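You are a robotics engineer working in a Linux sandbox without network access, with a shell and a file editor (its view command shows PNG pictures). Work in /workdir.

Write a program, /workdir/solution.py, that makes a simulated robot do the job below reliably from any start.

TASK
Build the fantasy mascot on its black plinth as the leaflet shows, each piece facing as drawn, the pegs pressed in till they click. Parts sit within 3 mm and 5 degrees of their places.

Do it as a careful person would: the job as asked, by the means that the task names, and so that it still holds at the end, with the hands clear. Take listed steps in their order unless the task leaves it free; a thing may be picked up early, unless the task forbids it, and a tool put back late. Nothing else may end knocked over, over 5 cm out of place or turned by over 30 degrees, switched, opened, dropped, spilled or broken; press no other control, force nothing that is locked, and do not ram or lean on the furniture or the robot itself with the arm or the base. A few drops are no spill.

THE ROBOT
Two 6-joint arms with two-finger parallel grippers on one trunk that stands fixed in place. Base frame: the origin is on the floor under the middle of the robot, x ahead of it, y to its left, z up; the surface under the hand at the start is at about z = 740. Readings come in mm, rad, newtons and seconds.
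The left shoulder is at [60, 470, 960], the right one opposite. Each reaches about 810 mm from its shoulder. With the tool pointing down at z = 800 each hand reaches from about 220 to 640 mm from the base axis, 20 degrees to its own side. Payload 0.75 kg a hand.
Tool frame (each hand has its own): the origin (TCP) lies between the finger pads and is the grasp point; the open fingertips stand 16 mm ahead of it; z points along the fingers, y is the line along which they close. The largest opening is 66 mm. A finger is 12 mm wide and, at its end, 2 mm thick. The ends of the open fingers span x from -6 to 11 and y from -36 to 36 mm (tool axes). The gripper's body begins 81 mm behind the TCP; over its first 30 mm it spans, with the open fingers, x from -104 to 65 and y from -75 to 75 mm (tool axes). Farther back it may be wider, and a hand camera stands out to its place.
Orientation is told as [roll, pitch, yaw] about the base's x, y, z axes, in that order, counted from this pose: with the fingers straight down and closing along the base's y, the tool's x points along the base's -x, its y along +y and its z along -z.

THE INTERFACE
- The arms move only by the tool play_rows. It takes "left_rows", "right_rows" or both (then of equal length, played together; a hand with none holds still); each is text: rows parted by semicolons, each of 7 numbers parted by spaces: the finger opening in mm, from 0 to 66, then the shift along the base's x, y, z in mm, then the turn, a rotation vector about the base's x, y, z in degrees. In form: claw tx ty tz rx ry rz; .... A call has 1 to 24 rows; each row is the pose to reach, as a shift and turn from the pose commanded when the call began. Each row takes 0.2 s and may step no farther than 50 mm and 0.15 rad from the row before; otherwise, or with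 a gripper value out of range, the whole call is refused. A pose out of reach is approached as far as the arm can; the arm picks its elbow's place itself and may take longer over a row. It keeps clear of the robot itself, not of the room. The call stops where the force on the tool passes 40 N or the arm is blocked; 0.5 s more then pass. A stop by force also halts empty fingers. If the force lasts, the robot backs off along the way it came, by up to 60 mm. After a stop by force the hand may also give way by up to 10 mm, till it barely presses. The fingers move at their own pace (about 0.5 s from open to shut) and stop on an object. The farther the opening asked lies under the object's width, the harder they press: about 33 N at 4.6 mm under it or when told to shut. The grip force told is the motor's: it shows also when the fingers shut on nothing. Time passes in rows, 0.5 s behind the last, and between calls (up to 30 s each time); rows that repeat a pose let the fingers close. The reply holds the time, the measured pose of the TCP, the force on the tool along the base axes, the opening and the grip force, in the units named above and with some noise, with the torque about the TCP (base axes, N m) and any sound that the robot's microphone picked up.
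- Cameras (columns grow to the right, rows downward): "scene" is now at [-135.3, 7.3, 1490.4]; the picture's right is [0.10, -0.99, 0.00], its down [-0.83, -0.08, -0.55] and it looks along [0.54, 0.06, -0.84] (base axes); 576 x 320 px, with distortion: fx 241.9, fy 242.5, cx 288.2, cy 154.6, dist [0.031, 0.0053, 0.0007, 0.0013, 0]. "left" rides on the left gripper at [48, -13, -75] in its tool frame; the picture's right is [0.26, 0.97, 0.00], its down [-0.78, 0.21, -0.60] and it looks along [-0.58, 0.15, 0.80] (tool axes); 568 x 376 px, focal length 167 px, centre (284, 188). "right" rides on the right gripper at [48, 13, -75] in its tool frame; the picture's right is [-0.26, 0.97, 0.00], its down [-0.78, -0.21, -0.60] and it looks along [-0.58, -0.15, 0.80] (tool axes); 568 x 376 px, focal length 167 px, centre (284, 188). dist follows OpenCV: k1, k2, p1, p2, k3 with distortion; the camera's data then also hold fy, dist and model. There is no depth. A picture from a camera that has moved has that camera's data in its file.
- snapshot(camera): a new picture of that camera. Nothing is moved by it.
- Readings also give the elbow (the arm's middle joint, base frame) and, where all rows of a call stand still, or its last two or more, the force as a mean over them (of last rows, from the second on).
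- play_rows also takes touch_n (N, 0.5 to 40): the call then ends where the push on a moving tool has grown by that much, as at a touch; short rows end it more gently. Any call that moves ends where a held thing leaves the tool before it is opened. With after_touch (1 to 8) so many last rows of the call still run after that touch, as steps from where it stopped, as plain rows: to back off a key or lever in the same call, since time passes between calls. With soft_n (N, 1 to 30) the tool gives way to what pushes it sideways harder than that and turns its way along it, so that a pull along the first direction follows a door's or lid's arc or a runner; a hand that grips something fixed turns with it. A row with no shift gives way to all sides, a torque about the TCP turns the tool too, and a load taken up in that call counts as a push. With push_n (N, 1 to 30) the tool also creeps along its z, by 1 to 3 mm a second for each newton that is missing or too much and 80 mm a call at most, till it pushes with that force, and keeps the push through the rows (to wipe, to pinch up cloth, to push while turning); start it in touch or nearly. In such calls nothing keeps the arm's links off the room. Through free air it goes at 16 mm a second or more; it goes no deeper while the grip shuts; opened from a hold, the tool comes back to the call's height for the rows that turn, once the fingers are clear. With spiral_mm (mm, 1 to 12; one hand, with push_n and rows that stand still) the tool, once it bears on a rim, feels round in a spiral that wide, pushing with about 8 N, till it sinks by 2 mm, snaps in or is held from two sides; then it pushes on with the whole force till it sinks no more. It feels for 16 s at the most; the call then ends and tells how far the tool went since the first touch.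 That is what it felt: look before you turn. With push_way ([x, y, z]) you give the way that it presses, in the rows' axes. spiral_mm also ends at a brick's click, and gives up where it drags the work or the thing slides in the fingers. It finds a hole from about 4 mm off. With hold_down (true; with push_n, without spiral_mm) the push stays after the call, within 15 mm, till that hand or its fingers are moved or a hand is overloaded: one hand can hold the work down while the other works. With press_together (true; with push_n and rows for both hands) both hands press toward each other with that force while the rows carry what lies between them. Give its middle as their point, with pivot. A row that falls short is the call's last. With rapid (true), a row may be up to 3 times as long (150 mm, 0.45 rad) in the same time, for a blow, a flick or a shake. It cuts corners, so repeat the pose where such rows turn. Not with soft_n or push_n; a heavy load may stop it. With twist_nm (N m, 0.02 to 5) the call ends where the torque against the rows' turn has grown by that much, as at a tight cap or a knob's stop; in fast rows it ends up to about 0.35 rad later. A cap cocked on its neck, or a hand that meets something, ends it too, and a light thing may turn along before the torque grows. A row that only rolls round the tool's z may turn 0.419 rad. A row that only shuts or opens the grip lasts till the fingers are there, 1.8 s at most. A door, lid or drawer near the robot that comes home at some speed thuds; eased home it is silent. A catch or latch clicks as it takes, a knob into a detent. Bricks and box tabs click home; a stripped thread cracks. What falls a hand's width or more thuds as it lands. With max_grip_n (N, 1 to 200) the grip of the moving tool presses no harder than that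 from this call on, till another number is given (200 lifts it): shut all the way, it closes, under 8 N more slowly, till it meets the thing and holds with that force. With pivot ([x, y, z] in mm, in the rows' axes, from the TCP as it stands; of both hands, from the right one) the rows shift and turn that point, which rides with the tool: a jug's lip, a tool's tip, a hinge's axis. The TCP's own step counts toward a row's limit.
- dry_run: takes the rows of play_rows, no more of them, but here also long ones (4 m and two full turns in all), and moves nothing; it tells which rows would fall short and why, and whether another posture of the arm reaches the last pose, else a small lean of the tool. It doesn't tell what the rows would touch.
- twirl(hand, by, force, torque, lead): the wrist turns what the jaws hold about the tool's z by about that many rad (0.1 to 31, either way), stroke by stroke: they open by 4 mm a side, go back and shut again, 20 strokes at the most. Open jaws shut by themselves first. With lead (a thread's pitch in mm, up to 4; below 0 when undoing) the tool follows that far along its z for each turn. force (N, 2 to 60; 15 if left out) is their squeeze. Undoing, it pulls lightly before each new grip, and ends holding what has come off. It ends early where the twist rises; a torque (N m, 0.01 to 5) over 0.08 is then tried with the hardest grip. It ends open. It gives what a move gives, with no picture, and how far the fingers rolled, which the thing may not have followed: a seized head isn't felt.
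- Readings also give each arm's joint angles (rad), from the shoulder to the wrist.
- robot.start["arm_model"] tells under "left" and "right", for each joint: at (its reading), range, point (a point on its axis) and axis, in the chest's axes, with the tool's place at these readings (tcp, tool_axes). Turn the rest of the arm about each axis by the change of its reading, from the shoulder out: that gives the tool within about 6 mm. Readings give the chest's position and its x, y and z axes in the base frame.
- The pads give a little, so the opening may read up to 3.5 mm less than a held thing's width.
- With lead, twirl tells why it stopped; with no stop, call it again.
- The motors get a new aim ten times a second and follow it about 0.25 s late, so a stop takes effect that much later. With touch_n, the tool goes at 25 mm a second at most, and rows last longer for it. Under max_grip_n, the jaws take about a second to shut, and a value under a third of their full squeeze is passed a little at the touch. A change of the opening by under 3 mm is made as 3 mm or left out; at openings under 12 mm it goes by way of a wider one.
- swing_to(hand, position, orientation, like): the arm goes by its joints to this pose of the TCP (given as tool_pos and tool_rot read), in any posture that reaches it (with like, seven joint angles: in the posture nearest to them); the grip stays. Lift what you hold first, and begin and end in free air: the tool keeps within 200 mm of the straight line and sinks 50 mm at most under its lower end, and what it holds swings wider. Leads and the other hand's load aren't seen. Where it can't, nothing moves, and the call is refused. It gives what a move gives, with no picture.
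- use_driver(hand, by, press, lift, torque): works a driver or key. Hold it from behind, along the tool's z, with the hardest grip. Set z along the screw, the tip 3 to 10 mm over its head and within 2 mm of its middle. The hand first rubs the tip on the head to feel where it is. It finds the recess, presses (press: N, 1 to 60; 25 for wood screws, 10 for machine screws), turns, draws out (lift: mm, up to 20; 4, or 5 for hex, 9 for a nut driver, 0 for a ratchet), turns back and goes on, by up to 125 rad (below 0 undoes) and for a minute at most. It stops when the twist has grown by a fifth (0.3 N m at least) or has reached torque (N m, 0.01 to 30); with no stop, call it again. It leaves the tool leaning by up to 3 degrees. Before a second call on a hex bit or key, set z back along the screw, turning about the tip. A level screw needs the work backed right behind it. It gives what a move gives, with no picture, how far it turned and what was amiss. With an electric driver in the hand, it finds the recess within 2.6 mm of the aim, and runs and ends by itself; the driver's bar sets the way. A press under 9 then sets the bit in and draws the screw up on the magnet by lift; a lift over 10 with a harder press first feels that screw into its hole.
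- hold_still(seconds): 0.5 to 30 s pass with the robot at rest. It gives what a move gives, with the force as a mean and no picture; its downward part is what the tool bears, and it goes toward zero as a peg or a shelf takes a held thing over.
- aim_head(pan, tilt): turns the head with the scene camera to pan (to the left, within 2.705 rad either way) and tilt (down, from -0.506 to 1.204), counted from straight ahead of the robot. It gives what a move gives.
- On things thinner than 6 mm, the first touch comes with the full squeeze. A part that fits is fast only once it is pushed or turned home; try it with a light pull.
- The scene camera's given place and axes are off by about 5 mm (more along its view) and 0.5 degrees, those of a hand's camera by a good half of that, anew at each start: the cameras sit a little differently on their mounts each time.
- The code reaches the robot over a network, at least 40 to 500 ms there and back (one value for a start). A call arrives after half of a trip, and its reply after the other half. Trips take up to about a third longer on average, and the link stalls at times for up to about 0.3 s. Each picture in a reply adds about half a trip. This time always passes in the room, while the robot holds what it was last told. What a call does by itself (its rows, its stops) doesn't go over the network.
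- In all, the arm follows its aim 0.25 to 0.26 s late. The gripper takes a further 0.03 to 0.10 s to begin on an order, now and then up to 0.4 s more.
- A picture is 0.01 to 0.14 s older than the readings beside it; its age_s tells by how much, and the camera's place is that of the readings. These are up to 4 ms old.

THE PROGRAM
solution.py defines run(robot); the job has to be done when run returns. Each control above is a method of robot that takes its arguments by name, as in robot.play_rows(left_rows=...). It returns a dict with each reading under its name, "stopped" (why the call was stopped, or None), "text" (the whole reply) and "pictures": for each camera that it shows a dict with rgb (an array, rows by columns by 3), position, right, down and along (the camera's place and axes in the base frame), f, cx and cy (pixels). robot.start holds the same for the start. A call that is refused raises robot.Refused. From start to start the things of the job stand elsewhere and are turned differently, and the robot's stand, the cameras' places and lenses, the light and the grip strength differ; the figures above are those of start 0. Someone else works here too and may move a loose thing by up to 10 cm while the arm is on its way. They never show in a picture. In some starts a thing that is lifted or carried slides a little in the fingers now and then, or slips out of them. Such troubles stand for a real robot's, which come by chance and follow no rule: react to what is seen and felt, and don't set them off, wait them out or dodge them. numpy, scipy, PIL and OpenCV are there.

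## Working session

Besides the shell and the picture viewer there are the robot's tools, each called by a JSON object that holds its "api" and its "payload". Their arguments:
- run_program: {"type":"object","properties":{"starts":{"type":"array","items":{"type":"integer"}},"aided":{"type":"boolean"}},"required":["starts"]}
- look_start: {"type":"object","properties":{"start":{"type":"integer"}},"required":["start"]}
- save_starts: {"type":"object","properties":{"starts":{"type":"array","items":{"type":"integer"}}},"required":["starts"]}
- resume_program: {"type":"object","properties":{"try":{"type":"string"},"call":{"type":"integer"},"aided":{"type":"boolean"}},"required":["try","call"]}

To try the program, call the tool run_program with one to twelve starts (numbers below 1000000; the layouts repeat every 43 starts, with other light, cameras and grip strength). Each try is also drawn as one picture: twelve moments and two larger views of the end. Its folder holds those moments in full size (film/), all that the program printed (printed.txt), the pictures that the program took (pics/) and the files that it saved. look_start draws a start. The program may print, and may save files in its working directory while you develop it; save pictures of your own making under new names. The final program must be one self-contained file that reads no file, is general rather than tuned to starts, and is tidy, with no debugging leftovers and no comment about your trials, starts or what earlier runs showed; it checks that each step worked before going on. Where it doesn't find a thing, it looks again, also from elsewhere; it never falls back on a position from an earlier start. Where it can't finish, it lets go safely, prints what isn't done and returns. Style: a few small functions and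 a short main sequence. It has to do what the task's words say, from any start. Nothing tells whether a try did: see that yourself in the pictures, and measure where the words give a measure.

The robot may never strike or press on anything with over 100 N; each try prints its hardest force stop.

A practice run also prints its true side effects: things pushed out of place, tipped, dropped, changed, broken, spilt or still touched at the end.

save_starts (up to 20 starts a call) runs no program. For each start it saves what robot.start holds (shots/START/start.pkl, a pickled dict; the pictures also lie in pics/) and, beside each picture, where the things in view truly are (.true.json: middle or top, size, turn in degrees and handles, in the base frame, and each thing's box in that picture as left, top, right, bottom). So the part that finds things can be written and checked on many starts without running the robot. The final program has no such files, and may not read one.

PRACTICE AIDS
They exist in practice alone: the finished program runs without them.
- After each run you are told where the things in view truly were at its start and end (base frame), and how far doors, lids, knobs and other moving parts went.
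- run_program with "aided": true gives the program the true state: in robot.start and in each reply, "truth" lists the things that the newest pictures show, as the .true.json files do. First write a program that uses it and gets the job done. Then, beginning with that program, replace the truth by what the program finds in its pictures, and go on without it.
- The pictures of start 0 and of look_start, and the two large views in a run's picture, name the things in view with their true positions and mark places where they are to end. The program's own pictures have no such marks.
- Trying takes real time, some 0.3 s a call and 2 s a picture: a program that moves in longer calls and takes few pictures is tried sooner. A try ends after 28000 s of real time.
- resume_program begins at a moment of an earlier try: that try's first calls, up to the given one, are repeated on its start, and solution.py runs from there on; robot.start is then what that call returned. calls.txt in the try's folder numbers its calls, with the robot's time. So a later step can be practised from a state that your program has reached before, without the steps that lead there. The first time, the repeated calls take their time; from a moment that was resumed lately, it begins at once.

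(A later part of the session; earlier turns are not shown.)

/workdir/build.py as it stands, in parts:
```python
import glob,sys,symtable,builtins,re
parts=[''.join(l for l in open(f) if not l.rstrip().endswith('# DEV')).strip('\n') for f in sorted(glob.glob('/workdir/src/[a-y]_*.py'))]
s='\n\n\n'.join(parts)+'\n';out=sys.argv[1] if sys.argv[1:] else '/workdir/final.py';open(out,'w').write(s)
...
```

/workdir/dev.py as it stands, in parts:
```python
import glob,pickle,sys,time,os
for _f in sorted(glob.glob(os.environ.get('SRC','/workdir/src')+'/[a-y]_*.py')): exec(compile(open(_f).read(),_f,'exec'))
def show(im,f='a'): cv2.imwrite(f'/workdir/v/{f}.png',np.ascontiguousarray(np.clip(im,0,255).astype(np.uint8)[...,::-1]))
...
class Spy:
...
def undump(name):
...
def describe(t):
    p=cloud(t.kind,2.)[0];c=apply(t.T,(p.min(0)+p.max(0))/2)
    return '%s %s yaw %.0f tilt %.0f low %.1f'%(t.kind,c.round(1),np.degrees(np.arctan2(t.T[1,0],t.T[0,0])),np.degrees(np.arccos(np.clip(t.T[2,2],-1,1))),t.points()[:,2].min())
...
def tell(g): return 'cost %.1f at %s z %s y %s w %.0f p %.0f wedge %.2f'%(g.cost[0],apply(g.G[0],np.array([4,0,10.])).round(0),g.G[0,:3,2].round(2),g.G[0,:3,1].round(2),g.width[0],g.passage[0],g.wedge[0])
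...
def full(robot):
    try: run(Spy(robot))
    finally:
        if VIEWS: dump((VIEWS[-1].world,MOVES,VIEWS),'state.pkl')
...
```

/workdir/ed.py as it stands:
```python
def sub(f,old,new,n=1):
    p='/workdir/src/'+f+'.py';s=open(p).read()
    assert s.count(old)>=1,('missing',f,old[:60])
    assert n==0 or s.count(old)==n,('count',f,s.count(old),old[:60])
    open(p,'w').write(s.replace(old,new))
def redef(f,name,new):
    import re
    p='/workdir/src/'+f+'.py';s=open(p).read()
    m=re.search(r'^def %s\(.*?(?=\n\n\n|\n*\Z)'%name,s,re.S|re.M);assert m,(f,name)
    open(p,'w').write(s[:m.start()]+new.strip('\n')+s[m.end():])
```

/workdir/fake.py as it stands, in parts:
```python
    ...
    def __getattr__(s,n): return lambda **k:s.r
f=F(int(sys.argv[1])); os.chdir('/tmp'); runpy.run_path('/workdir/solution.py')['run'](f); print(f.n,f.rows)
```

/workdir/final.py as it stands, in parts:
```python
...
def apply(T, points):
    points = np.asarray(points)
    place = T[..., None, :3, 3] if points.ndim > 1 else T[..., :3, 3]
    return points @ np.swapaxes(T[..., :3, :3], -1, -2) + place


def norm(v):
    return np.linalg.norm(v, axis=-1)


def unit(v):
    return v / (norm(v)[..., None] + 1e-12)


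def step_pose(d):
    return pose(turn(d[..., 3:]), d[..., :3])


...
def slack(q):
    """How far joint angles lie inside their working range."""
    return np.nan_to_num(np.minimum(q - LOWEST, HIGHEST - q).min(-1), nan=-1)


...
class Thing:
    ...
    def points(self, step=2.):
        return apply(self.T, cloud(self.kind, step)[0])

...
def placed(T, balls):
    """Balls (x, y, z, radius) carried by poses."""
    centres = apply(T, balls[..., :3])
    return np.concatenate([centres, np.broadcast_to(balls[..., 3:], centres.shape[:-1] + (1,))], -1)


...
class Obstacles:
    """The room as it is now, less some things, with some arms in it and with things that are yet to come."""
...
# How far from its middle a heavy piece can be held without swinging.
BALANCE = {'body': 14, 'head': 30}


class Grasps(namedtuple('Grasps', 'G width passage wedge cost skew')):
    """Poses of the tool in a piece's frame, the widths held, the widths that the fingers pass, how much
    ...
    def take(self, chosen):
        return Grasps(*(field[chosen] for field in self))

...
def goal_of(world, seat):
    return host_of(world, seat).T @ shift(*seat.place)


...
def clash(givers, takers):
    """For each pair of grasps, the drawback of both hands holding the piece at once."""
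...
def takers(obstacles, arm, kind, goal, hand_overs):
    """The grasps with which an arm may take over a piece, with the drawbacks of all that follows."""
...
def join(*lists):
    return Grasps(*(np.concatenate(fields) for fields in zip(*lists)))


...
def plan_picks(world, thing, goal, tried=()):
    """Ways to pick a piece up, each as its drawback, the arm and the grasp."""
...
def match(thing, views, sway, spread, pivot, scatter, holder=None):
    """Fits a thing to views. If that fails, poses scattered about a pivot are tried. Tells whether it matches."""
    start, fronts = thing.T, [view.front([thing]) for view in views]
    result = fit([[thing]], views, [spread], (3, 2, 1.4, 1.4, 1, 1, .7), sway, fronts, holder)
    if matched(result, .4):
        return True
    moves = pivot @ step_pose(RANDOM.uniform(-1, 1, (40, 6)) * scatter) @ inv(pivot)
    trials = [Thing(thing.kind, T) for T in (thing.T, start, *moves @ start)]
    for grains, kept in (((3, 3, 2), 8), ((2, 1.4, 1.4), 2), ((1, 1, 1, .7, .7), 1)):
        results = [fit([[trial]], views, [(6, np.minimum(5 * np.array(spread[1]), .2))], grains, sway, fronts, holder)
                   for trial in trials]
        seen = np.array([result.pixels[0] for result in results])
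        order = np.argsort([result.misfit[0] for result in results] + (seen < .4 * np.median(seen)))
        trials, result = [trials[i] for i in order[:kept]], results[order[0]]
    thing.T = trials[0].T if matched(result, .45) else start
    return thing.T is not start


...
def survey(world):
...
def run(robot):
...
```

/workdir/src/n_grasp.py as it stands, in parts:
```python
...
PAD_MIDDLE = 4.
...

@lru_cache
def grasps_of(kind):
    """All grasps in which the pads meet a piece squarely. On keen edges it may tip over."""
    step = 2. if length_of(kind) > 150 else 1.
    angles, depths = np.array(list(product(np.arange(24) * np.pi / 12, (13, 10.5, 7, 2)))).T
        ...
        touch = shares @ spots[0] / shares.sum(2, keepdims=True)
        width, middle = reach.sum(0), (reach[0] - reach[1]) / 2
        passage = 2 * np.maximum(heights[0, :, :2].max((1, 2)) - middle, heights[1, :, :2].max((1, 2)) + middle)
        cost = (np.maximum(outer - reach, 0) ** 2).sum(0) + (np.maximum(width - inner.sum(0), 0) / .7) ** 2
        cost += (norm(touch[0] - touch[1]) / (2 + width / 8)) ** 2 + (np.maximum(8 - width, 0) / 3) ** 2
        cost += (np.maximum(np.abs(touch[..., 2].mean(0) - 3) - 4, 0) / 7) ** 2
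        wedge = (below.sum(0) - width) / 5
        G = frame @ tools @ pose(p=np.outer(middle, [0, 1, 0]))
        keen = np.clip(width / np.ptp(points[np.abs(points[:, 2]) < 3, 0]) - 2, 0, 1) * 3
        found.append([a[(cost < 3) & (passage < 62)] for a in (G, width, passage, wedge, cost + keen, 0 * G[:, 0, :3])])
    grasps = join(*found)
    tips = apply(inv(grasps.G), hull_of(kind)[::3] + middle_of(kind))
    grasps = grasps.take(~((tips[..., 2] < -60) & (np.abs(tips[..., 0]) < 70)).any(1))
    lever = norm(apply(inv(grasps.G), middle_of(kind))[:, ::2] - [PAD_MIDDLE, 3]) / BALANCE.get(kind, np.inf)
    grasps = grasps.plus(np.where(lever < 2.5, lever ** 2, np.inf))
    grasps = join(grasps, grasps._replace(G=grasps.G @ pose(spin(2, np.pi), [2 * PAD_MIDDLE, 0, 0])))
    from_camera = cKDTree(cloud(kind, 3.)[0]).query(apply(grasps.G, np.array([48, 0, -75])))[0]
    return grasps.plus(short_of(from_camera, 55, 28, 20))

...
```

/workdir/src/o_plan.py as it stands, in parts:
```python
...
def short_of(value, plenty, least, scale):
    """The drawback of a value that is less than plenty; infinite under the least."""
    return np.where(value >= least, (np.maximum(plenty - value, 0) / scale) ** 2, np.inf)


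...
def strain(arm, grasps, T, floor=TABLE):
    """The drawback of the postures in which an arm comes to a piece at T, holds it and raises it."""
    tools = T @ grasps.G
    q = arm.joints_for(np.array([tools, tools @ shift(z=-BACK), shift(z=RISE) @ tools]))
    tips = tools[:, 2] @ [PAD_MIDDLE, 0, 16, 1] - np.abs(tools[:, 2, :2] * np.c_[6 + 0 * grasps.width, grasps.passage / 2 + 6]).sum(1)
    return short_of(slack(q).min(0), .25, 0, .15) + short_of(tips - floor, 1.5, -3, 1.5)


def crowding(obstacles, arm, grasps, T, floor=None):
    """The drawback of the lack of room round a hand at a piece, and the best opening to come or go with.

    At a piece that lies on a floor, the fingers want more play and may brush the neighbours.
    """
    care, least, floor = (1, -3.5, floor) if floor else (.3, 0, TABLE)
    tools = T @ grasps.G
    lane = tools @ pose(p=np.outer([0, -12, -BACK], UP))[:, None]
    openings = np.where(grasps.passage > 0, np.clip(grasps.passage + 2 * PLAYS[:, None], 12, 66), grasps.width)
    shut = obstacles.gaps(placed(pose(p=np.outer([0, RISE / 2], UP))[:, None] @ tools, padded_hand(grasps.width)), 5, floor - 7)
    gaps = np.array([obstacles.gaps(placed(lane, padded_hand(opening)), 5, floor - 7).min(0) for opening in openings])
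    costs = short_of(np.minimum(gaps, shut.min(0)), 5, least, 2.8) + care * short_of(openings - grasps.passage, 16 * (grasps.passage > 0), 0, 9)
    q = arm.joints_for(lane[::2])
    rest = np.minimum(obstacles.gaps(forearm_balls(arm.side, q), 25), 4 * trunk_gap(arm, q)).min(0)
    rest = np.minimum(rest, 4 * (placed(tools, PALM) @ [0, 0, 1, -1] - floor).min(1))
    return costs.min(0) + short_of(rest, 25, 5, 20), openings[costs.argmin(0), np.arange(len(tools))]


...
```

```bash
cd /workdir && cp -r src bak/src_ctx15a && cat > e.py <<'EOF'
from ed import *
sub('src/o_plan.py','''    tips = tools[:, 2] @ [PAD_MIDDLE, 0, 16, 1] - np.abs(tools[:, 2, :2] * np.c_[6 + 0 * grasps.width, grasps.passage / 2 + 6]).sum(1)
    return short_of(slack(q).min(0), .25, 0, .15) + short_of(tips - floor, 1.5, -3, 1.5)
''','''    ups = tools[:, 2]
    tips = ups @ [PAD_MIDDLE, 0, 16, 1] - 6 * np.abs(ups[:, 0]) - (grasps.passage / 2 + 6) * np.abs(ups[:, 1])
    palm = (ups[:, :3] @ PALM[:, :3].T - PALM[:, 3]).min(1) + ups[:, 3]
    return short_of(slack(q).min(0), .25, 0, .15) + short_of(tips - floor, 1.5, -3, 1.5) + short_of(palm - floor, 6, 1.2, 5)
''')
sub('src/o_plan.py','''    rest = np.minimum(rest, 4 * (placed(tools, PALM) @ [0, 0, 1, -1] - floor).min(1))
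''','')
sub('src/n_grasp.py','''        keen = np.clip(width / np.ptp(points[np.abs(points[:, 2]) < 3, 0]) - 2, 0, 1) * 3
        found.append([a[(cost < 3) & (passage < 62)] for a in (G, width, passage, wedge, cost + keen, 0 * G[:, 0, :3])])
''','''        fields = G, width, passage, wedge, cost + unsteadiness(points, width), 0 * G[:, 0, :3]
        found.append([field[(cost < 3) & (passage < 62)] for field in fields])
''')
sub('src/n_grasp.py','''@lru_cache
def grasps_of(kind):
    """All grasps in which the pads meet a piece squarely. On keen edges it may tip over."""
''','''def unsteadiness(points, width):
    """The drawback of holding a piece along y by keen edges or by narrow ends, so that it may twist out."""
    ways = unit(np.array([[0, 1, 0], *[[.3 * np.cos(a), 1, .3 * np.sin(a)] for a in np.arange(8) * np.pi / 4]]))
    spans = np.ptp(points[norm(points[:, ::2]) < 9] @ ways.T, axis=0)
    keen = np.clip(width / np.ptp(points[np.abs(points[:, 2]) < 3, 0]) - 2, 0, 1)
    return np.maximum(3 * keen, min(((spans[0] - spans.min()) / .9) ** 2, 3.5))


@lru_cache
def grasps_of(kind):
    """All grasps in which the pads meet a piece squarely."""
''')
EOF
python3 e.py && cat > t.py <<'EOF'
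from dev import *
import time
old=unsteadiness
for kind in ['front leg','hind leg','body','spine','tail','flame','neck','head','left horn','left ear','left wing']:
    t=time.time();g=grasps_of(kind)
    import dev
    dev.grasps_of.cache_clear();dev.unsteadiness=lambda p,w:np.clip(w / np.ptp(p[np.abs(p[:, 2]) < 3, 0]) - 2, 0, 1)*3
    h=dev.grasps_of(kind);dev.unsteadiness=old;dev.grasps_of.cache_clear()
    d=g.cost-h.cost
    s=''
    for lo,hi in ((0,9),(9,14),(14,19),(19,25),(25,32),(32,38),(38,46),(46,66)):
        m=(g.width>=lo)&(g.width<hi)&(h.cost<1.5+h.cost[(g.width>=lo)&(g.width<hi)].min(initial=9))
        if m.any(): s+=' w%d-%d n%d +%.1f/%.1f best %.1f|'%(lo,hi,m.sum(),np.median(d[m]),d[m].max(),g.cost[m].min())
    print(kind,'%.1fs'%(time.time()-t),s)
EOF
python3 t.py
```

```text
Traceback (most recent call last):
  File "/workdir/e.py", line 2, in <module>
    sub('src/o_plan.py','''    tips = tools[:, 2] @ [PAD_MIDDLE, 0, 16, 1] - np.abs(tools[:, 2, :2] * np.c_[6 + 0 * grasps.width, grasps.passage / 2 + 6]).sum(1)
    ~~~^^^^^^^^^^^^^^^^^^^^^^^^^^^^^^^^^^^^^^^^^^^^^^^^^^^^^^^^^^^^^^^^^^^^^^^^^^^^^^^^^^^^^^^^^^^^^^^^^^^^^^^^^^^^^^^^^^^^^^^^^^^^^^^^^^^^^^^^^^^^^^^^^^^^^^^^^^
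  File "/workdir/ed.py", line 2, in sub
    p='/workdir/src/'+f+'.py';s=open(p).read()
                                ~~~~^^^
FileNotFoundError: [Errno 2] No such file or directory: '/workdir/src/src/o_plan.py.py'
```

```bash
cd /workdir && sed -i "s#'src/\([a-z_]*\)\.py'#'\1'#" e.py && python3 e.py && cat > t.py <<'EOF'
from dev import *
import time
old=unsteadiness
for kind in ['front leg','hind leg','body','spine','tail','flame','neck','head','left horn','left ear','left wing']:
    t=time.time();g=grasps_of(kind)
    import dev
    dev.grasps_of.cache_clear();dev.unsteadiness=lambda p,w:np.clip(w / np.ptp(p[np.abs(p[:, 2]) < 3, 0]) - 2, 0, 1)*3
    h=dev.grasps_of(kind);dev.unsteadiness=old;dev.grasps_of.cache_clear()
    d=g.cost-h.cost
    s=''
    for lo,hi in ((0,9),(9,14),(14,19),(19,25),(25,32),(32,38),(38,46),(46,66)):
        m=(g.width>=lo)&(g.width<hi)&(h.cost<1.5+h.cost[(g.width>=lo)&(g.width<hi)].min(initial=9))
        if m.any(): s+=' w%d-%d n%d +%.1f/%.1f best %.1f|'%(lo,hi,m.sum(),np.median(d[m]),d[m].max(),g.cost[m].min())
    print(kind,'%.1fs'%(time.time()-t),s)
EOF
python3 t.py
```

```text
front leg 0.5s  w0-9 n34 +0.6/1.2 best 1.6| w9-14 n47 +0.0/0.5 best 0.0| w14-19 n2195 +0.0/3.2 best 0.0| w19-25 n2106 +1.0/3.5 best 0.0| w25-32 n1251 +2.3/3.5 best 0.0|
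hind leg 0.7s  w0-9 n36 +0.7/3.5 best 1.6| w14-19 n1374 +0.0/0.7 best 0.0| w19-25 n627 +0.0/0.0 best 0.0| w25-32 n24 +1.0/1.0 best 0.7| w32-38 n502 +3.5/3.5 best 1.2| w38-46 n906 +3.5/3.5 best 0.7|
body 0.8s  w46-66 n93 +0.0/0.0 best 0.3|
spine 0.3s  w0-9 n1668 +0.0/1.4 best 0.0| w9-14 n530 +0.7/3.5 best 0.0| w14-19 n534 +0.7/2.6 best 0.0|
tail 0.7s  w0-9 n238 +0.0/0.0 best 0.1| w9-14 n111 +0.0/0.6 best 0.0| w14-19 n8508 +0.1/1.7 best 0.0|
flame 0.5s  w0-9 n24 +0.1/0.1 best 2.1| w9-14 n601 +0.0/0.1 best 0.0| w14-19 n853 +0.0/0.0 best 0.0| w19-25 n350 +2.2/3.5 best 0.1| w25-32 n1700 +2.2/2.6 best 0.1|
neck 0.6s  w0-9 n168 +0.0/1.1 best 0.1| w14-19 n2 +0.0/0.0 best 1.4| w19-25 n397 +0.6/1.2 best 0.2| w25-32 n10 +3.5/3.5 best 3.5| w32-38 n948 +3.5/3.5 best 0.4| w38-46 n7755 +3.5/3.5 best 0.2|
head 0.7s  w25-32 n90 +2.9/3.5 best 3.8| w32-38 n4 +2.8/2.8 best 5.3| w38-46 n394 +0.0/3.5 best 0.3| w46-66 n3950 +3.5/3.5 best 0.0|
left horn 0.6s  w0-9 n804 +0.1/0.2 best 0.0| w9-14 n3941 +0.0/0.1 best 0.0|
left ear 0.5s  w0-9 n304 +0.0/0.0 best 0.1| w9-14 n25 +1.7/3.5 best 2.1| w14-19 n384 +3.2/3.5 best 2.3| w19-25 n8 +0.8/1.7 best 5.8|
left wing 1.6s  w0-9 n1111 +0.0/0.0 best 0.2| w38-46 n18 +0.5/0.5 best 5.3| w46-66 n198 +0.5/0.7 best 4.2|
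```

```bash
cd /workdir && cat > e.py <<'EOF'
from ed import *
redef('n_grasp','unsteadiness','''def unsteadiness(points, width):
    """The drawback of holding a piece along y by keen edges or by narrow ends, so that it may twist out."""
    ways = unit(np.array([[0, 1, 0], *[[.3 * np.cos(a), 1, .3 * np.sin(a)] for a in np.arange(8) * np.pi / 4]]))
    along = points @ ways.T
    spans = np.ptp(along * (norm(points)[:, None] ** 2 - along ** 2 < 8 ** 2), axis=0)
    narrowing = spans[0] - spans[1:].reshape(2, 4).mean(0).min()
    keen = np.clip(width / np.ptp(points[np.abs(points[:, 2]) < 3, 0]) - 2, 0, 1)
    return np.maximum(3 * keen, np.clip(narrowing / .9, 0, 1.7) ** 2)
''')
EOF
python3 e.py && python3 t.py
```

```text
front leg 0.6s  w0-9 n34 +0.0/2.9 best 1.6| w9-14 n47 +0.0/0.0 best 0.0| w14-19 n2195 +0.0/2.9 best 0.0| w19-25 n2106 +0.1/0.3 best 0.0| w25-32 n1251 +0.4/1.1 best 0.0|
hind leg 0.8s  w0-9 n36 +0.0/2.9 best 1.6| w14-19 n1374 +0.0/2.9 best 0.0| w19-25 n627 +0.0/1.7 best 0.0| w25-32 n24 +0.0/0.0 best 0.7| w32-38 n502 +0.8/2.9 best 0.8| w38-46 n906 +1.4/2.9 best 0.8|
body 1.0s  w46-66 n93 +0.0/0.0 best 0.3|
spine 0.3s  w0-9 n1668 +0.0/0.0 best 0.0| w9-14 n530 +0.1/0.2 best 0.0| w14-19 n534 +0.1/0.2 best 0.0|
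tail 0.8s  w0-9 n238 +0.0/0.0 best 0.1| w9-14 n111 +0.0/2.2 best 0.0| w14-19 n8508 +0.0/1.8 best 0.0|
flame 0.5s  w0-9 n24 +0.0/0.0 best 2.0| w9-14 n601 +0.0/0.0 best 0.0| w14-19 n853 +0.0/0.0 best 0.0| w19-25 n350 +0.4/0.6 best 0.1| w25-32 n1700 +0.4/0.6 best 0.1|
neck 0.7s  w0-9 n168 +0.0/2.9 best 0.1| w14-19 n2 +0.0/0.0 best 1.4| w19-25 n397 +0.0/1.6 best 0.2| w25-32 n10 +0.0/0.0 best 0.0| w32-38 n948 +0.4/2.9 best 0.2| w38-46 n7755 +2.9/2.9 best 0.0|
head 1.0s  w25-32 n90 +0.3/1.1 best 3.8| w32-38 n4 +0.0/0.0 best 2.4| w38-46 n394 +0.0/0.0 best 0.3| w46-66 n3950 +0.9/2.9 best 0.0|
left horn 0.6s  w0-9 n804 +0.0/0.0 best 0.0| w9-14 n3941 +0.0/0.0 best 0.0|
left ear 0.6s  w0-9 n304 +0.0/0.0 best 0.1| w9-14 n25 +0.0/0.4 best 1.3| w14-19 n384 +0.3/0.6 best 1.9| w19-25 n8 +0.0/0.0 best 4.8|
left wing 2.5s  w0-9 n1111 +0.0/0.0 best 0.2| w38-46 n18 +0.0/0.0 best 4.8| w46-66 n198 +0.0/0.0 best 3.7|
```

```bash
cd /workdir && cat > e.py <<'EOF'
from ed import *
redef('n_grasp','unsteadiness','''def unsteadiness(kind, points, width):
    """The drawback of holding a piece along y by keen edges or from end to end, so that it may twist out."""
    keen = np.clip(width / np.ptp(points[np.abs(points[:, 2]) < 3, 0]) - 2, 0, 1)
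    return 3 * np.maximum(keen, width > NARROW_ENDS.get(kind, np.inf))
''')
sub('n_grasp','unsteadiness(points, width), 0','unsteadiness(kind, points, width), 0')
sub('n_grasp',"""BALANCE = {'body': 14, 'head': 30}
""","""BALANCE = {'body': 14, 'head': 30}
# From which width on a piece is held by its narrow ends.
NARROW_ENDS = {'hind leg': 30}
""")
sub('p_hands','''    moves = pivot @ step_pose(RANDOM.uniform(-1, 1, (40, 6)) * scatter) @ inv(pivot)
''','''    steps = RANDOM.uniform(-1, 1, (40, 6)) * scatter
    if holder and result.pixels[0] > 600:
        steps = np.r_[steps, np.kron([[-.75], [-.5], [-.25], [.25], [.5], [.75]], np.eye(6)[[3, 5]]), steps[:12] * [.5, 1, .5, 12, .5, 12]]
    moves = pivot @ step_pose(steps) @ inv(pivot)
''')
EOF
python3 e.py && cat src/h_view.py | sed -n 95,173p; cat tp.py | head -40
```

```text
            if thing not in without:
                self.cover(front, thing)
        return front

    def blacks(self):
        """Where large black things other than the plinth show: parts of the robot."""
        red, green, blue = cv2.split(blur(self.level(1), 1))
        top = cv2.max(cv2.max(red, green), blue)
        black = ((top < 62) & (top - cv2.min(cv2.min(red, green), blue) < 14)).astype(np.uint8)
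        self.fill(black, apply(self.world.plinth.T, box((-150, 150), (-100, 100), (0, -22))), 0)
        return grow(shrink(black, 13), 9)

    def step(self, thing, pixels):
        """The spacing of a model's points at which they lie about so many pixels apart."""
        depth = np.sort(self.project(apply(thing.T, cloud(thing.kind, 4.)[0][::9]))[1])
        depth = max(depth[len(depth) // 5], 45)
        return float(2 ** (np.round(2 * np.log2(depth / self.f * pixels)) / 2))

    def cover(self, front, thing):
        h, w = front.shape
        uv, depth = self.project(thing.points(4.))
        if not ((depth > 10) & (np.abs(uv - [w / 2, h / 2]) < [w / 2, h / 2]).all(1)).any():
            return
        uv, depth = self.project(thing.points(min(self.step(thing, 2), 4.)))
        u, v = uv.round().astype(int).T
        i = (depth > 10) & (u >= 0) & (u < w) & (v >= 0) & (v < h)
        nearest = np.full(h * w, 1e4, np.float32)
        np.minimum.at(nearest, v[i] * w + u[i], depth[i])
        np.minimum(front, shrink(nearest.reshape(h, w), 4), out=front)


def snapshot(world, name):
    return View(world, name, world.robot.snapshot(camera=name)['pictures'][name])


def doubt_depth(kind, T, H, g):
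    """Normal equations for the pose T that allow for an error of the distance, as one picture tells it poorly."""
    ray = np.r_[apply(T, middle_of(kind)) @ T[:3, :3], 0, 0, 0] * .6 / length_of(kind)
    along = H @ ray / (1 + ray @ H @ ray)
    return H - np.outer(along, H @ ray), g - along * (ray @ g)


def fit(groups, views, spread, grains=(2, 2, 1, 1, 1), sway=(1., .005), hidden=None, holder=None):
    """Moves groups of things, each as one, till they match the views.

    spread (mm, rad) tells for each group how far off it may be, sway the same for the cameras;
    grains are the sizes of a pixel, round by round. The first group rides with the holder, if one is given.
    Returns for each group its misfit and the information on its pose, taken at its first thing.
    """
    n = len(groups)
    frames = [group[0].T @ shift(*middle_of(group[0].kind)) for group in groups]
    priors = block_diag(*[weight(*s) for s in spread], *[weight(*s) for s in np.broadcast_to(sway, (len(views), 2))])
    fronts = {(view, thing): hidden[v] if hidden else view.front([thing])
              for v, view in enumerate(views) for group in groups for thing in group}
    total, cameras = np.zeros(len(priors)), [view.C for view in views]
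    for grain in grains:
        H, g, sums = priors.copy(), -priors @ total, np.zeros((3, n))
        for (k, group), (v, view) in product(enumerate(groups), enumerate(views)):
            for thing in group:
                T = inv(cameras[v]) @ view.drift(None if k else holder) @ thing.T
                level = int(np.clip(grain * view.f / max(apply(T, middle_of(thing.kind))[2], 40) + .3, 1, 4))
                model = cloud(thing.kind, view.step(thing, .65 * level))
                found = compare(view, fronts[view, thing], model, T, level, thing.kind != 'plinth')
                if found:
                    J = np.zeros((6, len(priors)))
                    J[:, 6 * k:6 * k + 6] = adjoint(inv(thing.T) @ frames[k])
                    J[:, 6 * (n + v):6 * (n + v) + 6] = -adjoint(inv(T))
                    normal, pull = doubt_depth(thing.kind, T, *found[:2])
                    H, g = H + J.T @ normal @ J, g + J.T @ pull
                    sums[:, k] += found[2] * found[3] ** .5, found[3] ** .5, found[3]
        step = 1.3 * np.linalg.solve(H, g)
        total += step
        moves = step_pose(step.reshape(-1, 6))
        for k, group in enumerate(groups):
            for thing in group:
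                thing.T = frames[k] @ moves[k] @ inv(frames[k]) @ thing.T
            frames[k] = frames[k] @ moves[k]
        cameras = [C @ move for C, move in zip(cameras, moves[n:])]
    return Fit(np.where(sums[2] > 0, sums[0] / np.maximum(sums[1], 1), 1), sums[2], inv(H), frames)
# plan statistics on saved worlds
from dev import *
for run in sys.argv[1:]:
    w=undump(f'runs/{run}/survey.pkl')[0];print(run,len(w.things),describe(w.plinth));t0=time.time();out=[]
    for seat in SEATS:
        c=[t for t in w.things if t.kind==seat.kind and not t.seated]
        if not c: out.append(seat.kind+' MISSING');t=Thing(seat.kind,np.eye(4));w.things.append(t)
        else:
            t=c[0];P=plan_picks(w,t,goal_of(w,seat))
            out.append('%s %s'%(seat.kind,'%s%d %.1f'%(P[0][1].name[0],P[0][3],P[0][0]) if P else 'NONE'))
        t.T=goal_of(w,seat);t.seated=True
    print('   ',', '.join(out),'%.0f s'%(time.time()-t0))
```

```bash
cd /workdir && cat build.py stub.py && cat > mkdev.py <<'EOF'
# self-contained development build (with logs) -> solution.py
import glob,sys
s='import glob,pickle,sys,time,os\n'+'\n\n'.join(open(f).read() for f in sorted(glob.glob('/workdir/src/[a-y]_*.py')))
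d=open('/workdir/dev.py').read().split('\n',2)[2].replace('try: run(Spy(robot))','try: _run(Spy(robot))')
open('/workdir/solution.py','w').write(s+'\n'+d+'\n_run=run\nrun=%s\n'%(sys.argv[1] if len(sys.argv)>1 else 'full'))
EOF
python3 mkdev.py && python3 -c "import solution; print(solution.run)" && python3 tp.py 044_start44 044_start45 045_start91 045_start98 | cut -c1-520
```

```text
import glob,sys,symtable,builtins,re
parts=[''.join(l for l in open(f) if not l.rstrip().endswith('# DEV')).strip('\n') for f in sorted(glob.glob('/workdir/src/[a-y]_*.py'))]
s='\n\n\n'.join(parts)+'\n';out=sys.argv[1] if sys.argv[1:] else '/workdir/final.py';open(out,'w').write(s)
top=symtable.symtable(s,out,'exec');defined={x.get_name() for x in top.get_symbols() if x.is_assigned() or x.is_imported() or x.is_namespace()};used=set()
def walk(t):
    for x in t.get_symbols():
        if (t is top or x.is_global()) and x.is_referenced(): used.add(x.get_name())
    for c in t.get_children(): walk(c)
walk(top);print(len(s.split('\n')),'lines; undefined',used-defined-set(dir(builtins)),'unused',defined-used-{'run','__doc__'},'long',sum(len(l)>130 for l in s.split('\n')))
import sys; sys.path.insert(0,"/workdir")
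from dev import full as run
<function full at 0x7f31aab25da0>
044_start44 21 plinth [468.5  47.1 762. ] yaw -90 tilt 0 low 762.0
    front leg l1 5.4, front leg l1 6.8, hind leg l1 11.7, hind leg l1 8.5, body l0 3.7, spine r0 4.4, spine r0 4.7, spine r0 4.7, spine r0 3.6, spine r0 4.6, tail l1 5.7, flame r1 5.5, neck l1 5.5, head l0 2.0, left horn r0 1.8, right horn r1 10.6, left ear r1 5.0, right ear NONE, left wing r1 7.7, right wing r1 15.5 29 s
044_start45 20 plinth [413.4 -16.4 762. ] yaw -90 tilt 0 low 762.0
    front leg l1 4.4, front leg l1 4.2, hind leg r1 21.2, hind leg l1 11.3, body l0 4.0, spine r0 4.6, spine r0 4.6, spine r0 4.5, spine r0 4.5, spine r0 4.5, tail l1 4.0, flame l1 4.8, neck l1 5.0, head l0 3.0, left horn MISSING, right horn r1 4.6, left ear r1 7.8, right ear r1 7.6, left wing r1 9.7, right wing r2 10.7 27 s
045_start91 21 plinth [480.1 -17.6 762. ] yaw 45 tilt 0 low 762.0
    front leg l0 4.4, front leg l0 6.2, hind leg l1 8.5, hind leg l1 10.8, body NONE, spine r0 3.2, spine r0 4.5, spine r0 1.8, spine r0 1.5, spine r0 1.5, tail l0 4.3, flame r2 12.8, neck l1 4.4, head l0 4.4, left horn r1 14.4, right horn NONE, left ear r1 5.3, right ear r1 6.3, left wing r2 21.5, right wing r1 20.9 15 s
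045_start98 21 plinth [508.6   1.  762. ] yaw -90 tilt 0 low 762.0
    front leg l1 3.7, front leg l2 7.8, hind leg NONE, hind leg l1 9.2, body l0 4.0, spine r2 8.4, spine r0 4.8, spine r0 2.9, spine r2 8.3, spine r0 4.1, tail l1 3.9, flame l1 5.5, neck l2 7.6, head l0 2.0, left horn r0 2.9, right horn r1 6.0, left ear NONE, right ear r1 5.6, left wing r1 10.4, right wing NONE 30 s
```

```bash
cd /workdir && cat > t.py <<'EOF'
from dev import *
for run in ['044_start44','044_start45','045_start91','047_start154','043_start48']:
    w=undump(f'runs/{run}/survey.pkl')[0]
    for t in [t for t in w.things if t.kind=='hind leg']:
        seat=SEATS[2];goal=goal_of(w,seat)
        P=plan_picks(w,t,goal)
        print(run,describe(t))
        for p in P[:1]:
            print('   ',round(p[0],1),p[1].name,p[3],tell(p[2]))
            if p[3]:
                o=takers(Obstacles(w,[t]),p[1].other,t.kind,goal,p[3]);c=clash(p[2],o)[0]+o.cost;print('       ->',tell(o.take([c.argmin()])))
g=grasps_of('hind leg');c=apply(g.G,np.array([4,0,10.]))
m=(np.abs(g.G[:,1,2])>.8)
for z in range(-12,72,6):
    k=m&(c[:,2]>=z)&(c[:,2]<z+6)
    if k.any(): print(z,k.sum(),g.width[k].min().round(),g.width[k].max().round(),g.cost[k].min().round(1))
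EOF
python3 t.py
```

```text
044_start44 hind leg [565.4 147.1 746.9] yaw -74 tilt 88 low 736.9
    10.3 left 1 cost 10.3 at [-2.  0. 48.] z [-0.03 -0.87 -0.5 ] y [-1.    0.    0.06] w 40 p 41 wedge -0.03
       -> cost 5.1 at [-0. -1. 70.] z [ 0.    0.26 -0.97] y [-1.  0.  0.] w 8 p 8 wedge 5.66
044_start44 hind leg [406.2 494.8 745.9] yaw -152 tilt 89 low 735.8
    6.9 left 1 cost 6.9 at [-5.  0.  4.] z [ 0.04 -0.97  0.26] y [-0.99  0.    0.16] w 35 p 35 wedge 0.04
       -> cost 3.0 at [-1.  0. 23.] z [-0.85  0.   -0.52] y [ 0. -1. -0.] w 17 p 20 wedge 0.27
044_start45 hind leg [563.5 -25.4 747.3] yaw 73 tilt 89 low 737.3
    9.1 right 1 cost 9.1 at [-6.  3.  3.] z [ 0.3  -0.84  0.46] y [-0.95 -0.26  0.16] w 34 p 35 wedge 0.03
       -> cost 2.9 at [ 5.  0. 24.] z [ 0.47 -0.   -0.88] y [ 0. -1.  0.] w 17 p 20 wedge 0.10
044_start45 hind leg [541.7  51.9 747.3] yaw -66 tilt 89 low 737.3
    11.0 left 1 cost 11.0 at [-2.  3. 43.] z [ 0.28 -0.93 -0.22] y [0.96 0.26 0.13] w 40 p 41 wedge -0.20
       -> cost 5.1 at [ 1.  0. 70.] z [-0.26  0.   -0.97] y [ 0. -1. -0.] w 8 p 8 wedge 2.39
045_start91 hind leg [454.9 456.  749.2] yaw -6 tilt 89 low 739.0
    7.7 left 1 cost 7.7 at [-5.  0.  4.] z [ 0.04 -0.97  0.26] y [ 0.99 -0.   -0.16] w 35 p 35 wedge 0.04
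       -> cost 3.8 at [ 5.  0. 24.] z [ 0.47 -0.   -0.88] y [ 0.  1. -0.] w 17 p 20 wedge 0.10
045_start91 hind leg [593.4 144.3 749.6] yaw 6 tilt 89 low 739.6
    9.0 left 1 cost 9.0 at [-6.  3.  4.] z [ 0.29 -0.93  0.21] y [ 0.95  0.26 -0.16] w 35 p 35 wedge 0.01
       -> cost 3.8 at [ 5.  0. 24.] z [ 0.47 -0.   -0.88] y [ 0.  1. -0.] w 17 p 20 wedge 0.10
047_start154 hind leg [683.  323.9 748. ] yaw 3 tilt 89 low 737.9
    12.4 left 1 cost 12.4 at [-2.  3. 52.] z [ 0.3  -0.84  0.46] y [-0.95 -0.26  0.16] w 39 p 41 wedge 0.16
       -> cost 5.8 at [-1.  0. 54.] z [-0.63  0.   -0.77] y [ 0. -1. -0.] w 20 p 20 wedge -0.02
047_start154 hind leg [525.1 173.7 748.4] yaw -180 tilt 89 low 738.5
    9.2 left 1 cost 9.2 at [-2. -0. 48.] z [0.02 0.97 0.26] y [-1.    0.    0.06] w 40 p 41 wedge 0.04
       -> cost 5.8 at [-1.  0. 54.] z [-0.63  0.   -0.77] y [ 0. -1. -0.] w 20 p 20 wedge -0.02
043_start48 hind leg [455.4 455.5 748.2] yaw -6 tilt 89 low 738.1
    7.7 left 1 cost 7.7 at [-5.  0.  4.] z [ 0.04 -0.97  0.26] y [ 0.99 -0.   -0.16] w 35 p 35 wedge 0.04
       -> cost 3.8 at [ 5.  0. 24.] z [ 0.47 -0.   -0.88] y [ 0.  1. -0.] w 17 p 20 wedge 0.10
043_start48 hind leg [593.5 143.9 748.4] yaw 6 tilt 89 low 738.4
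    8.9 left 1 cost 8.9 at [-6.  3.  4.] z [ 0.29 -0.93  0.21] y [ 0.95  0.26 -0.16] w 35 p 35 wedge 0.01
       -> cost 3.8 at [ 5.  0. 24.] z [ 0.47 -0.   -0.88] y [ 0.  1. -0.] w 17 p 20 wedge 0.10
-12 18 33.0 35.0 3.0
-6 18 33.0 35.0 3.0
0 240 31.0 35.0 3.5
6 22 31.0 34.0 3.5
24 10 37.0 38.0 4.6
30 62 36.0 39.0 3.4
36 268 38.0 41.0 3.2
42 270 36.0 41.0 3.2
48 256 36.0 40.0 3.0
54 42 35.0 39.0 3.5
60 2 39.0 39.0 5.7
66 4 37.0 37.0 4.3
```

{"api": "run_program", "payload": {"starts": [46,47]}}

```text
start 46: the program ran to its end; ended at 2729 s after 1397 calls; force stops 0; side effects: none; picture: runs/048_start46/film.png
truly, at the start (base frame, mm): mascot plinth middle [415.0, 80.0, 751.0], turned -90.0 degrees; mascot body middle [310.0, 296.0, 773.0], turned -88.0 degrees; front leg middle [534.0, 184.0, 749.0], turned -172.0 degrees; front leg middle [499.0, 519.0, 749.0], turned -80.0 degrees; big hind leg middle [597.0, 383.0, 750.0], turned -67.0 degrees; big hind leg middle [342.0, 408.0, 750.0], turned 139.0 degrees; back spine middle [340.0, -95.0, 771.0], turned -90.0 degrees; back spine middle [340.0, -137.0, 771.0], turned 90.0 degrees; back spine middle [341.0, -182.0, 771.0], turned 0.0 degrees; back spine middle [340.0, -227.0, 771.0], turned -90.0 degrees; back spine middle [340.0, -269.0, 771.0], turned 90.0 degrees; ruffed neck middle [560.0, 245.0, 757.0], turned 95.0 degrees; curved tail middle [542.0, 493.0, 748.0], turned -86.0 degrees; left wing middle [641.0, -206.0, 744.0], turned -129.0 degrees; right wing middle [533.0, 102.0, 747.0], turned 14.0 degrees; mascot head middle [290.0, 449.0, 761.0], turned -65.0 degrees
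truly, at the end (base frame, mm): mascot plinth middle [414.0, 79.0, 751.0], turned -90.0 degrees; mascot body middle [414.0, 79.0, 853.0], turned -90.0 degrees; front leg middle [397.0, 127.0, 791.0], turned -90.0 degrees; big hind leg middle [397.0, 40.0, 791.0], turned -91.0 degrees; back spine middle [414.0, 52.0, 896.0], turned -91.0 degrees; back spine middle [414.0, 33.0, 892.0], turned -92.0 degrees; back spine middle [414.0, 109.0, 891.0], turned -89.0 degrees; back spine middle [414.0, 71.0, 895.0], turned -91.0 degrees; back spine middle [414.0, 90.0, 893.0], turned -89.0 degrees; ruffed neck middle [414.0, 142.0, 896.0], turned -90.0 degrees; curved tail middle [414.0, 0.0, 907.0], turned -90.0 degrees; left wing middle [381.0, 83.0, 919.0], turned -91.0 degrees; right wing middle [447.0, 84.0, 919.0], turned -87.0 degrees; mascot head middle [414.0, 164.0, 940.0], turned -91.0 degrees; tail flame middle [414.0, -12.0, 966.0], turned -87.0 degrees; left horn middle [400.0, 168.0, 977.0], turned -92.0 degrees

start 47: the program ran to its end; ended at 2715 s after 1442 calls; force stops 0; side effects: none; picture: runs/048_start47/film.png
truly, at the start (base frame, mm): mascot plinth middle [415.0, -70.0, 751.0], turned -90.0 degrees; mascot body middle [310.0, 144.0, 773.0], turned -82.0 degrees; front leg middle [321.0, 13.0, 749.0], turned -38.0 degrees; front leg middle [551.0, 231.0, 749.0], turned 172.0 degrees; big hind leg middle [548.0, 123.0, 750.0], turned 0.0 degrees; big hind leg middle [236.0, -83.0, 750.0], turned -101.0 degrees; back spine middle [340.0, -245.0, 771.0], turned -90.0 degrees; back spine middle [340.0, -287.0, 771.0], turned 90.0 degrees; back spine middle [341.0, -332.0, 771.0], turned 0.0 degrees; back spine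 middle [340.0, -377.0, 771.0], turned -90.0 degrees; back spine middle [340.0, -419.0, 771.0], turned 90.0 degrees; ruffed neck middle [543.0, 60.0, 757.0], turned -176.0 degrees; curved tail middle [433.0, 314.0, 748.0], turned -119.0 degrees; left wing middle [503.0, -513.0, 744.0], turned -6.0 degrees; right wing middle [269.0, -165.0, 747.0], turned -24.0 degrees; mascot head middle [302.0, 348.0, 761.0], turned 180.0 degrees
truly, at the end (base frame, mm): mascot plinth middle [411.0, -69.0, 751.0], turned -90.0 degrees; mascot body middle [411.0, -70.0, 853.0], turned -90.0 degrees; front leg middle [394.0, -21.0, 791.0], turned -90.0 degrees; big hind leg middle [428.0, -108.0, 791.0], turned -90.0 degrees; big hind leg middle [394.0, -108.0, 791.0], turned -90.0 degrees; ruffed neck middle [411.0, -7.0, 896.0], turned -90.0 degrees; curved tail middle [411.0, -148.0, 907.0], turned -90.0 degrees; left wing middle [378.0, -65.0, 919.0], turned -91.0 degrees; right wing middle [444.0, -66.0, 919.0], turned -90.0 degrees; mascot head middle [411.0, 15.0, 940.0], turned -90.0 degrees; tail flame middle [411.0, -161.0, 966.0], turned -90.0 degrees; left horn middle [397.0, 19.0, 977.0], turned -87.0 degrees; right horn middle [425.0, 19.0, 977.0], turned -90.0 degrees; right ear middle [431.0, -16.0, 972.0], turned -91.0 degrees; large drying block middle [420.0, -333.0, 751.0], turned -90.0 degrees; small drying block middle [455.0, 185.0, 751.0], turned -90.0 degrees
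```

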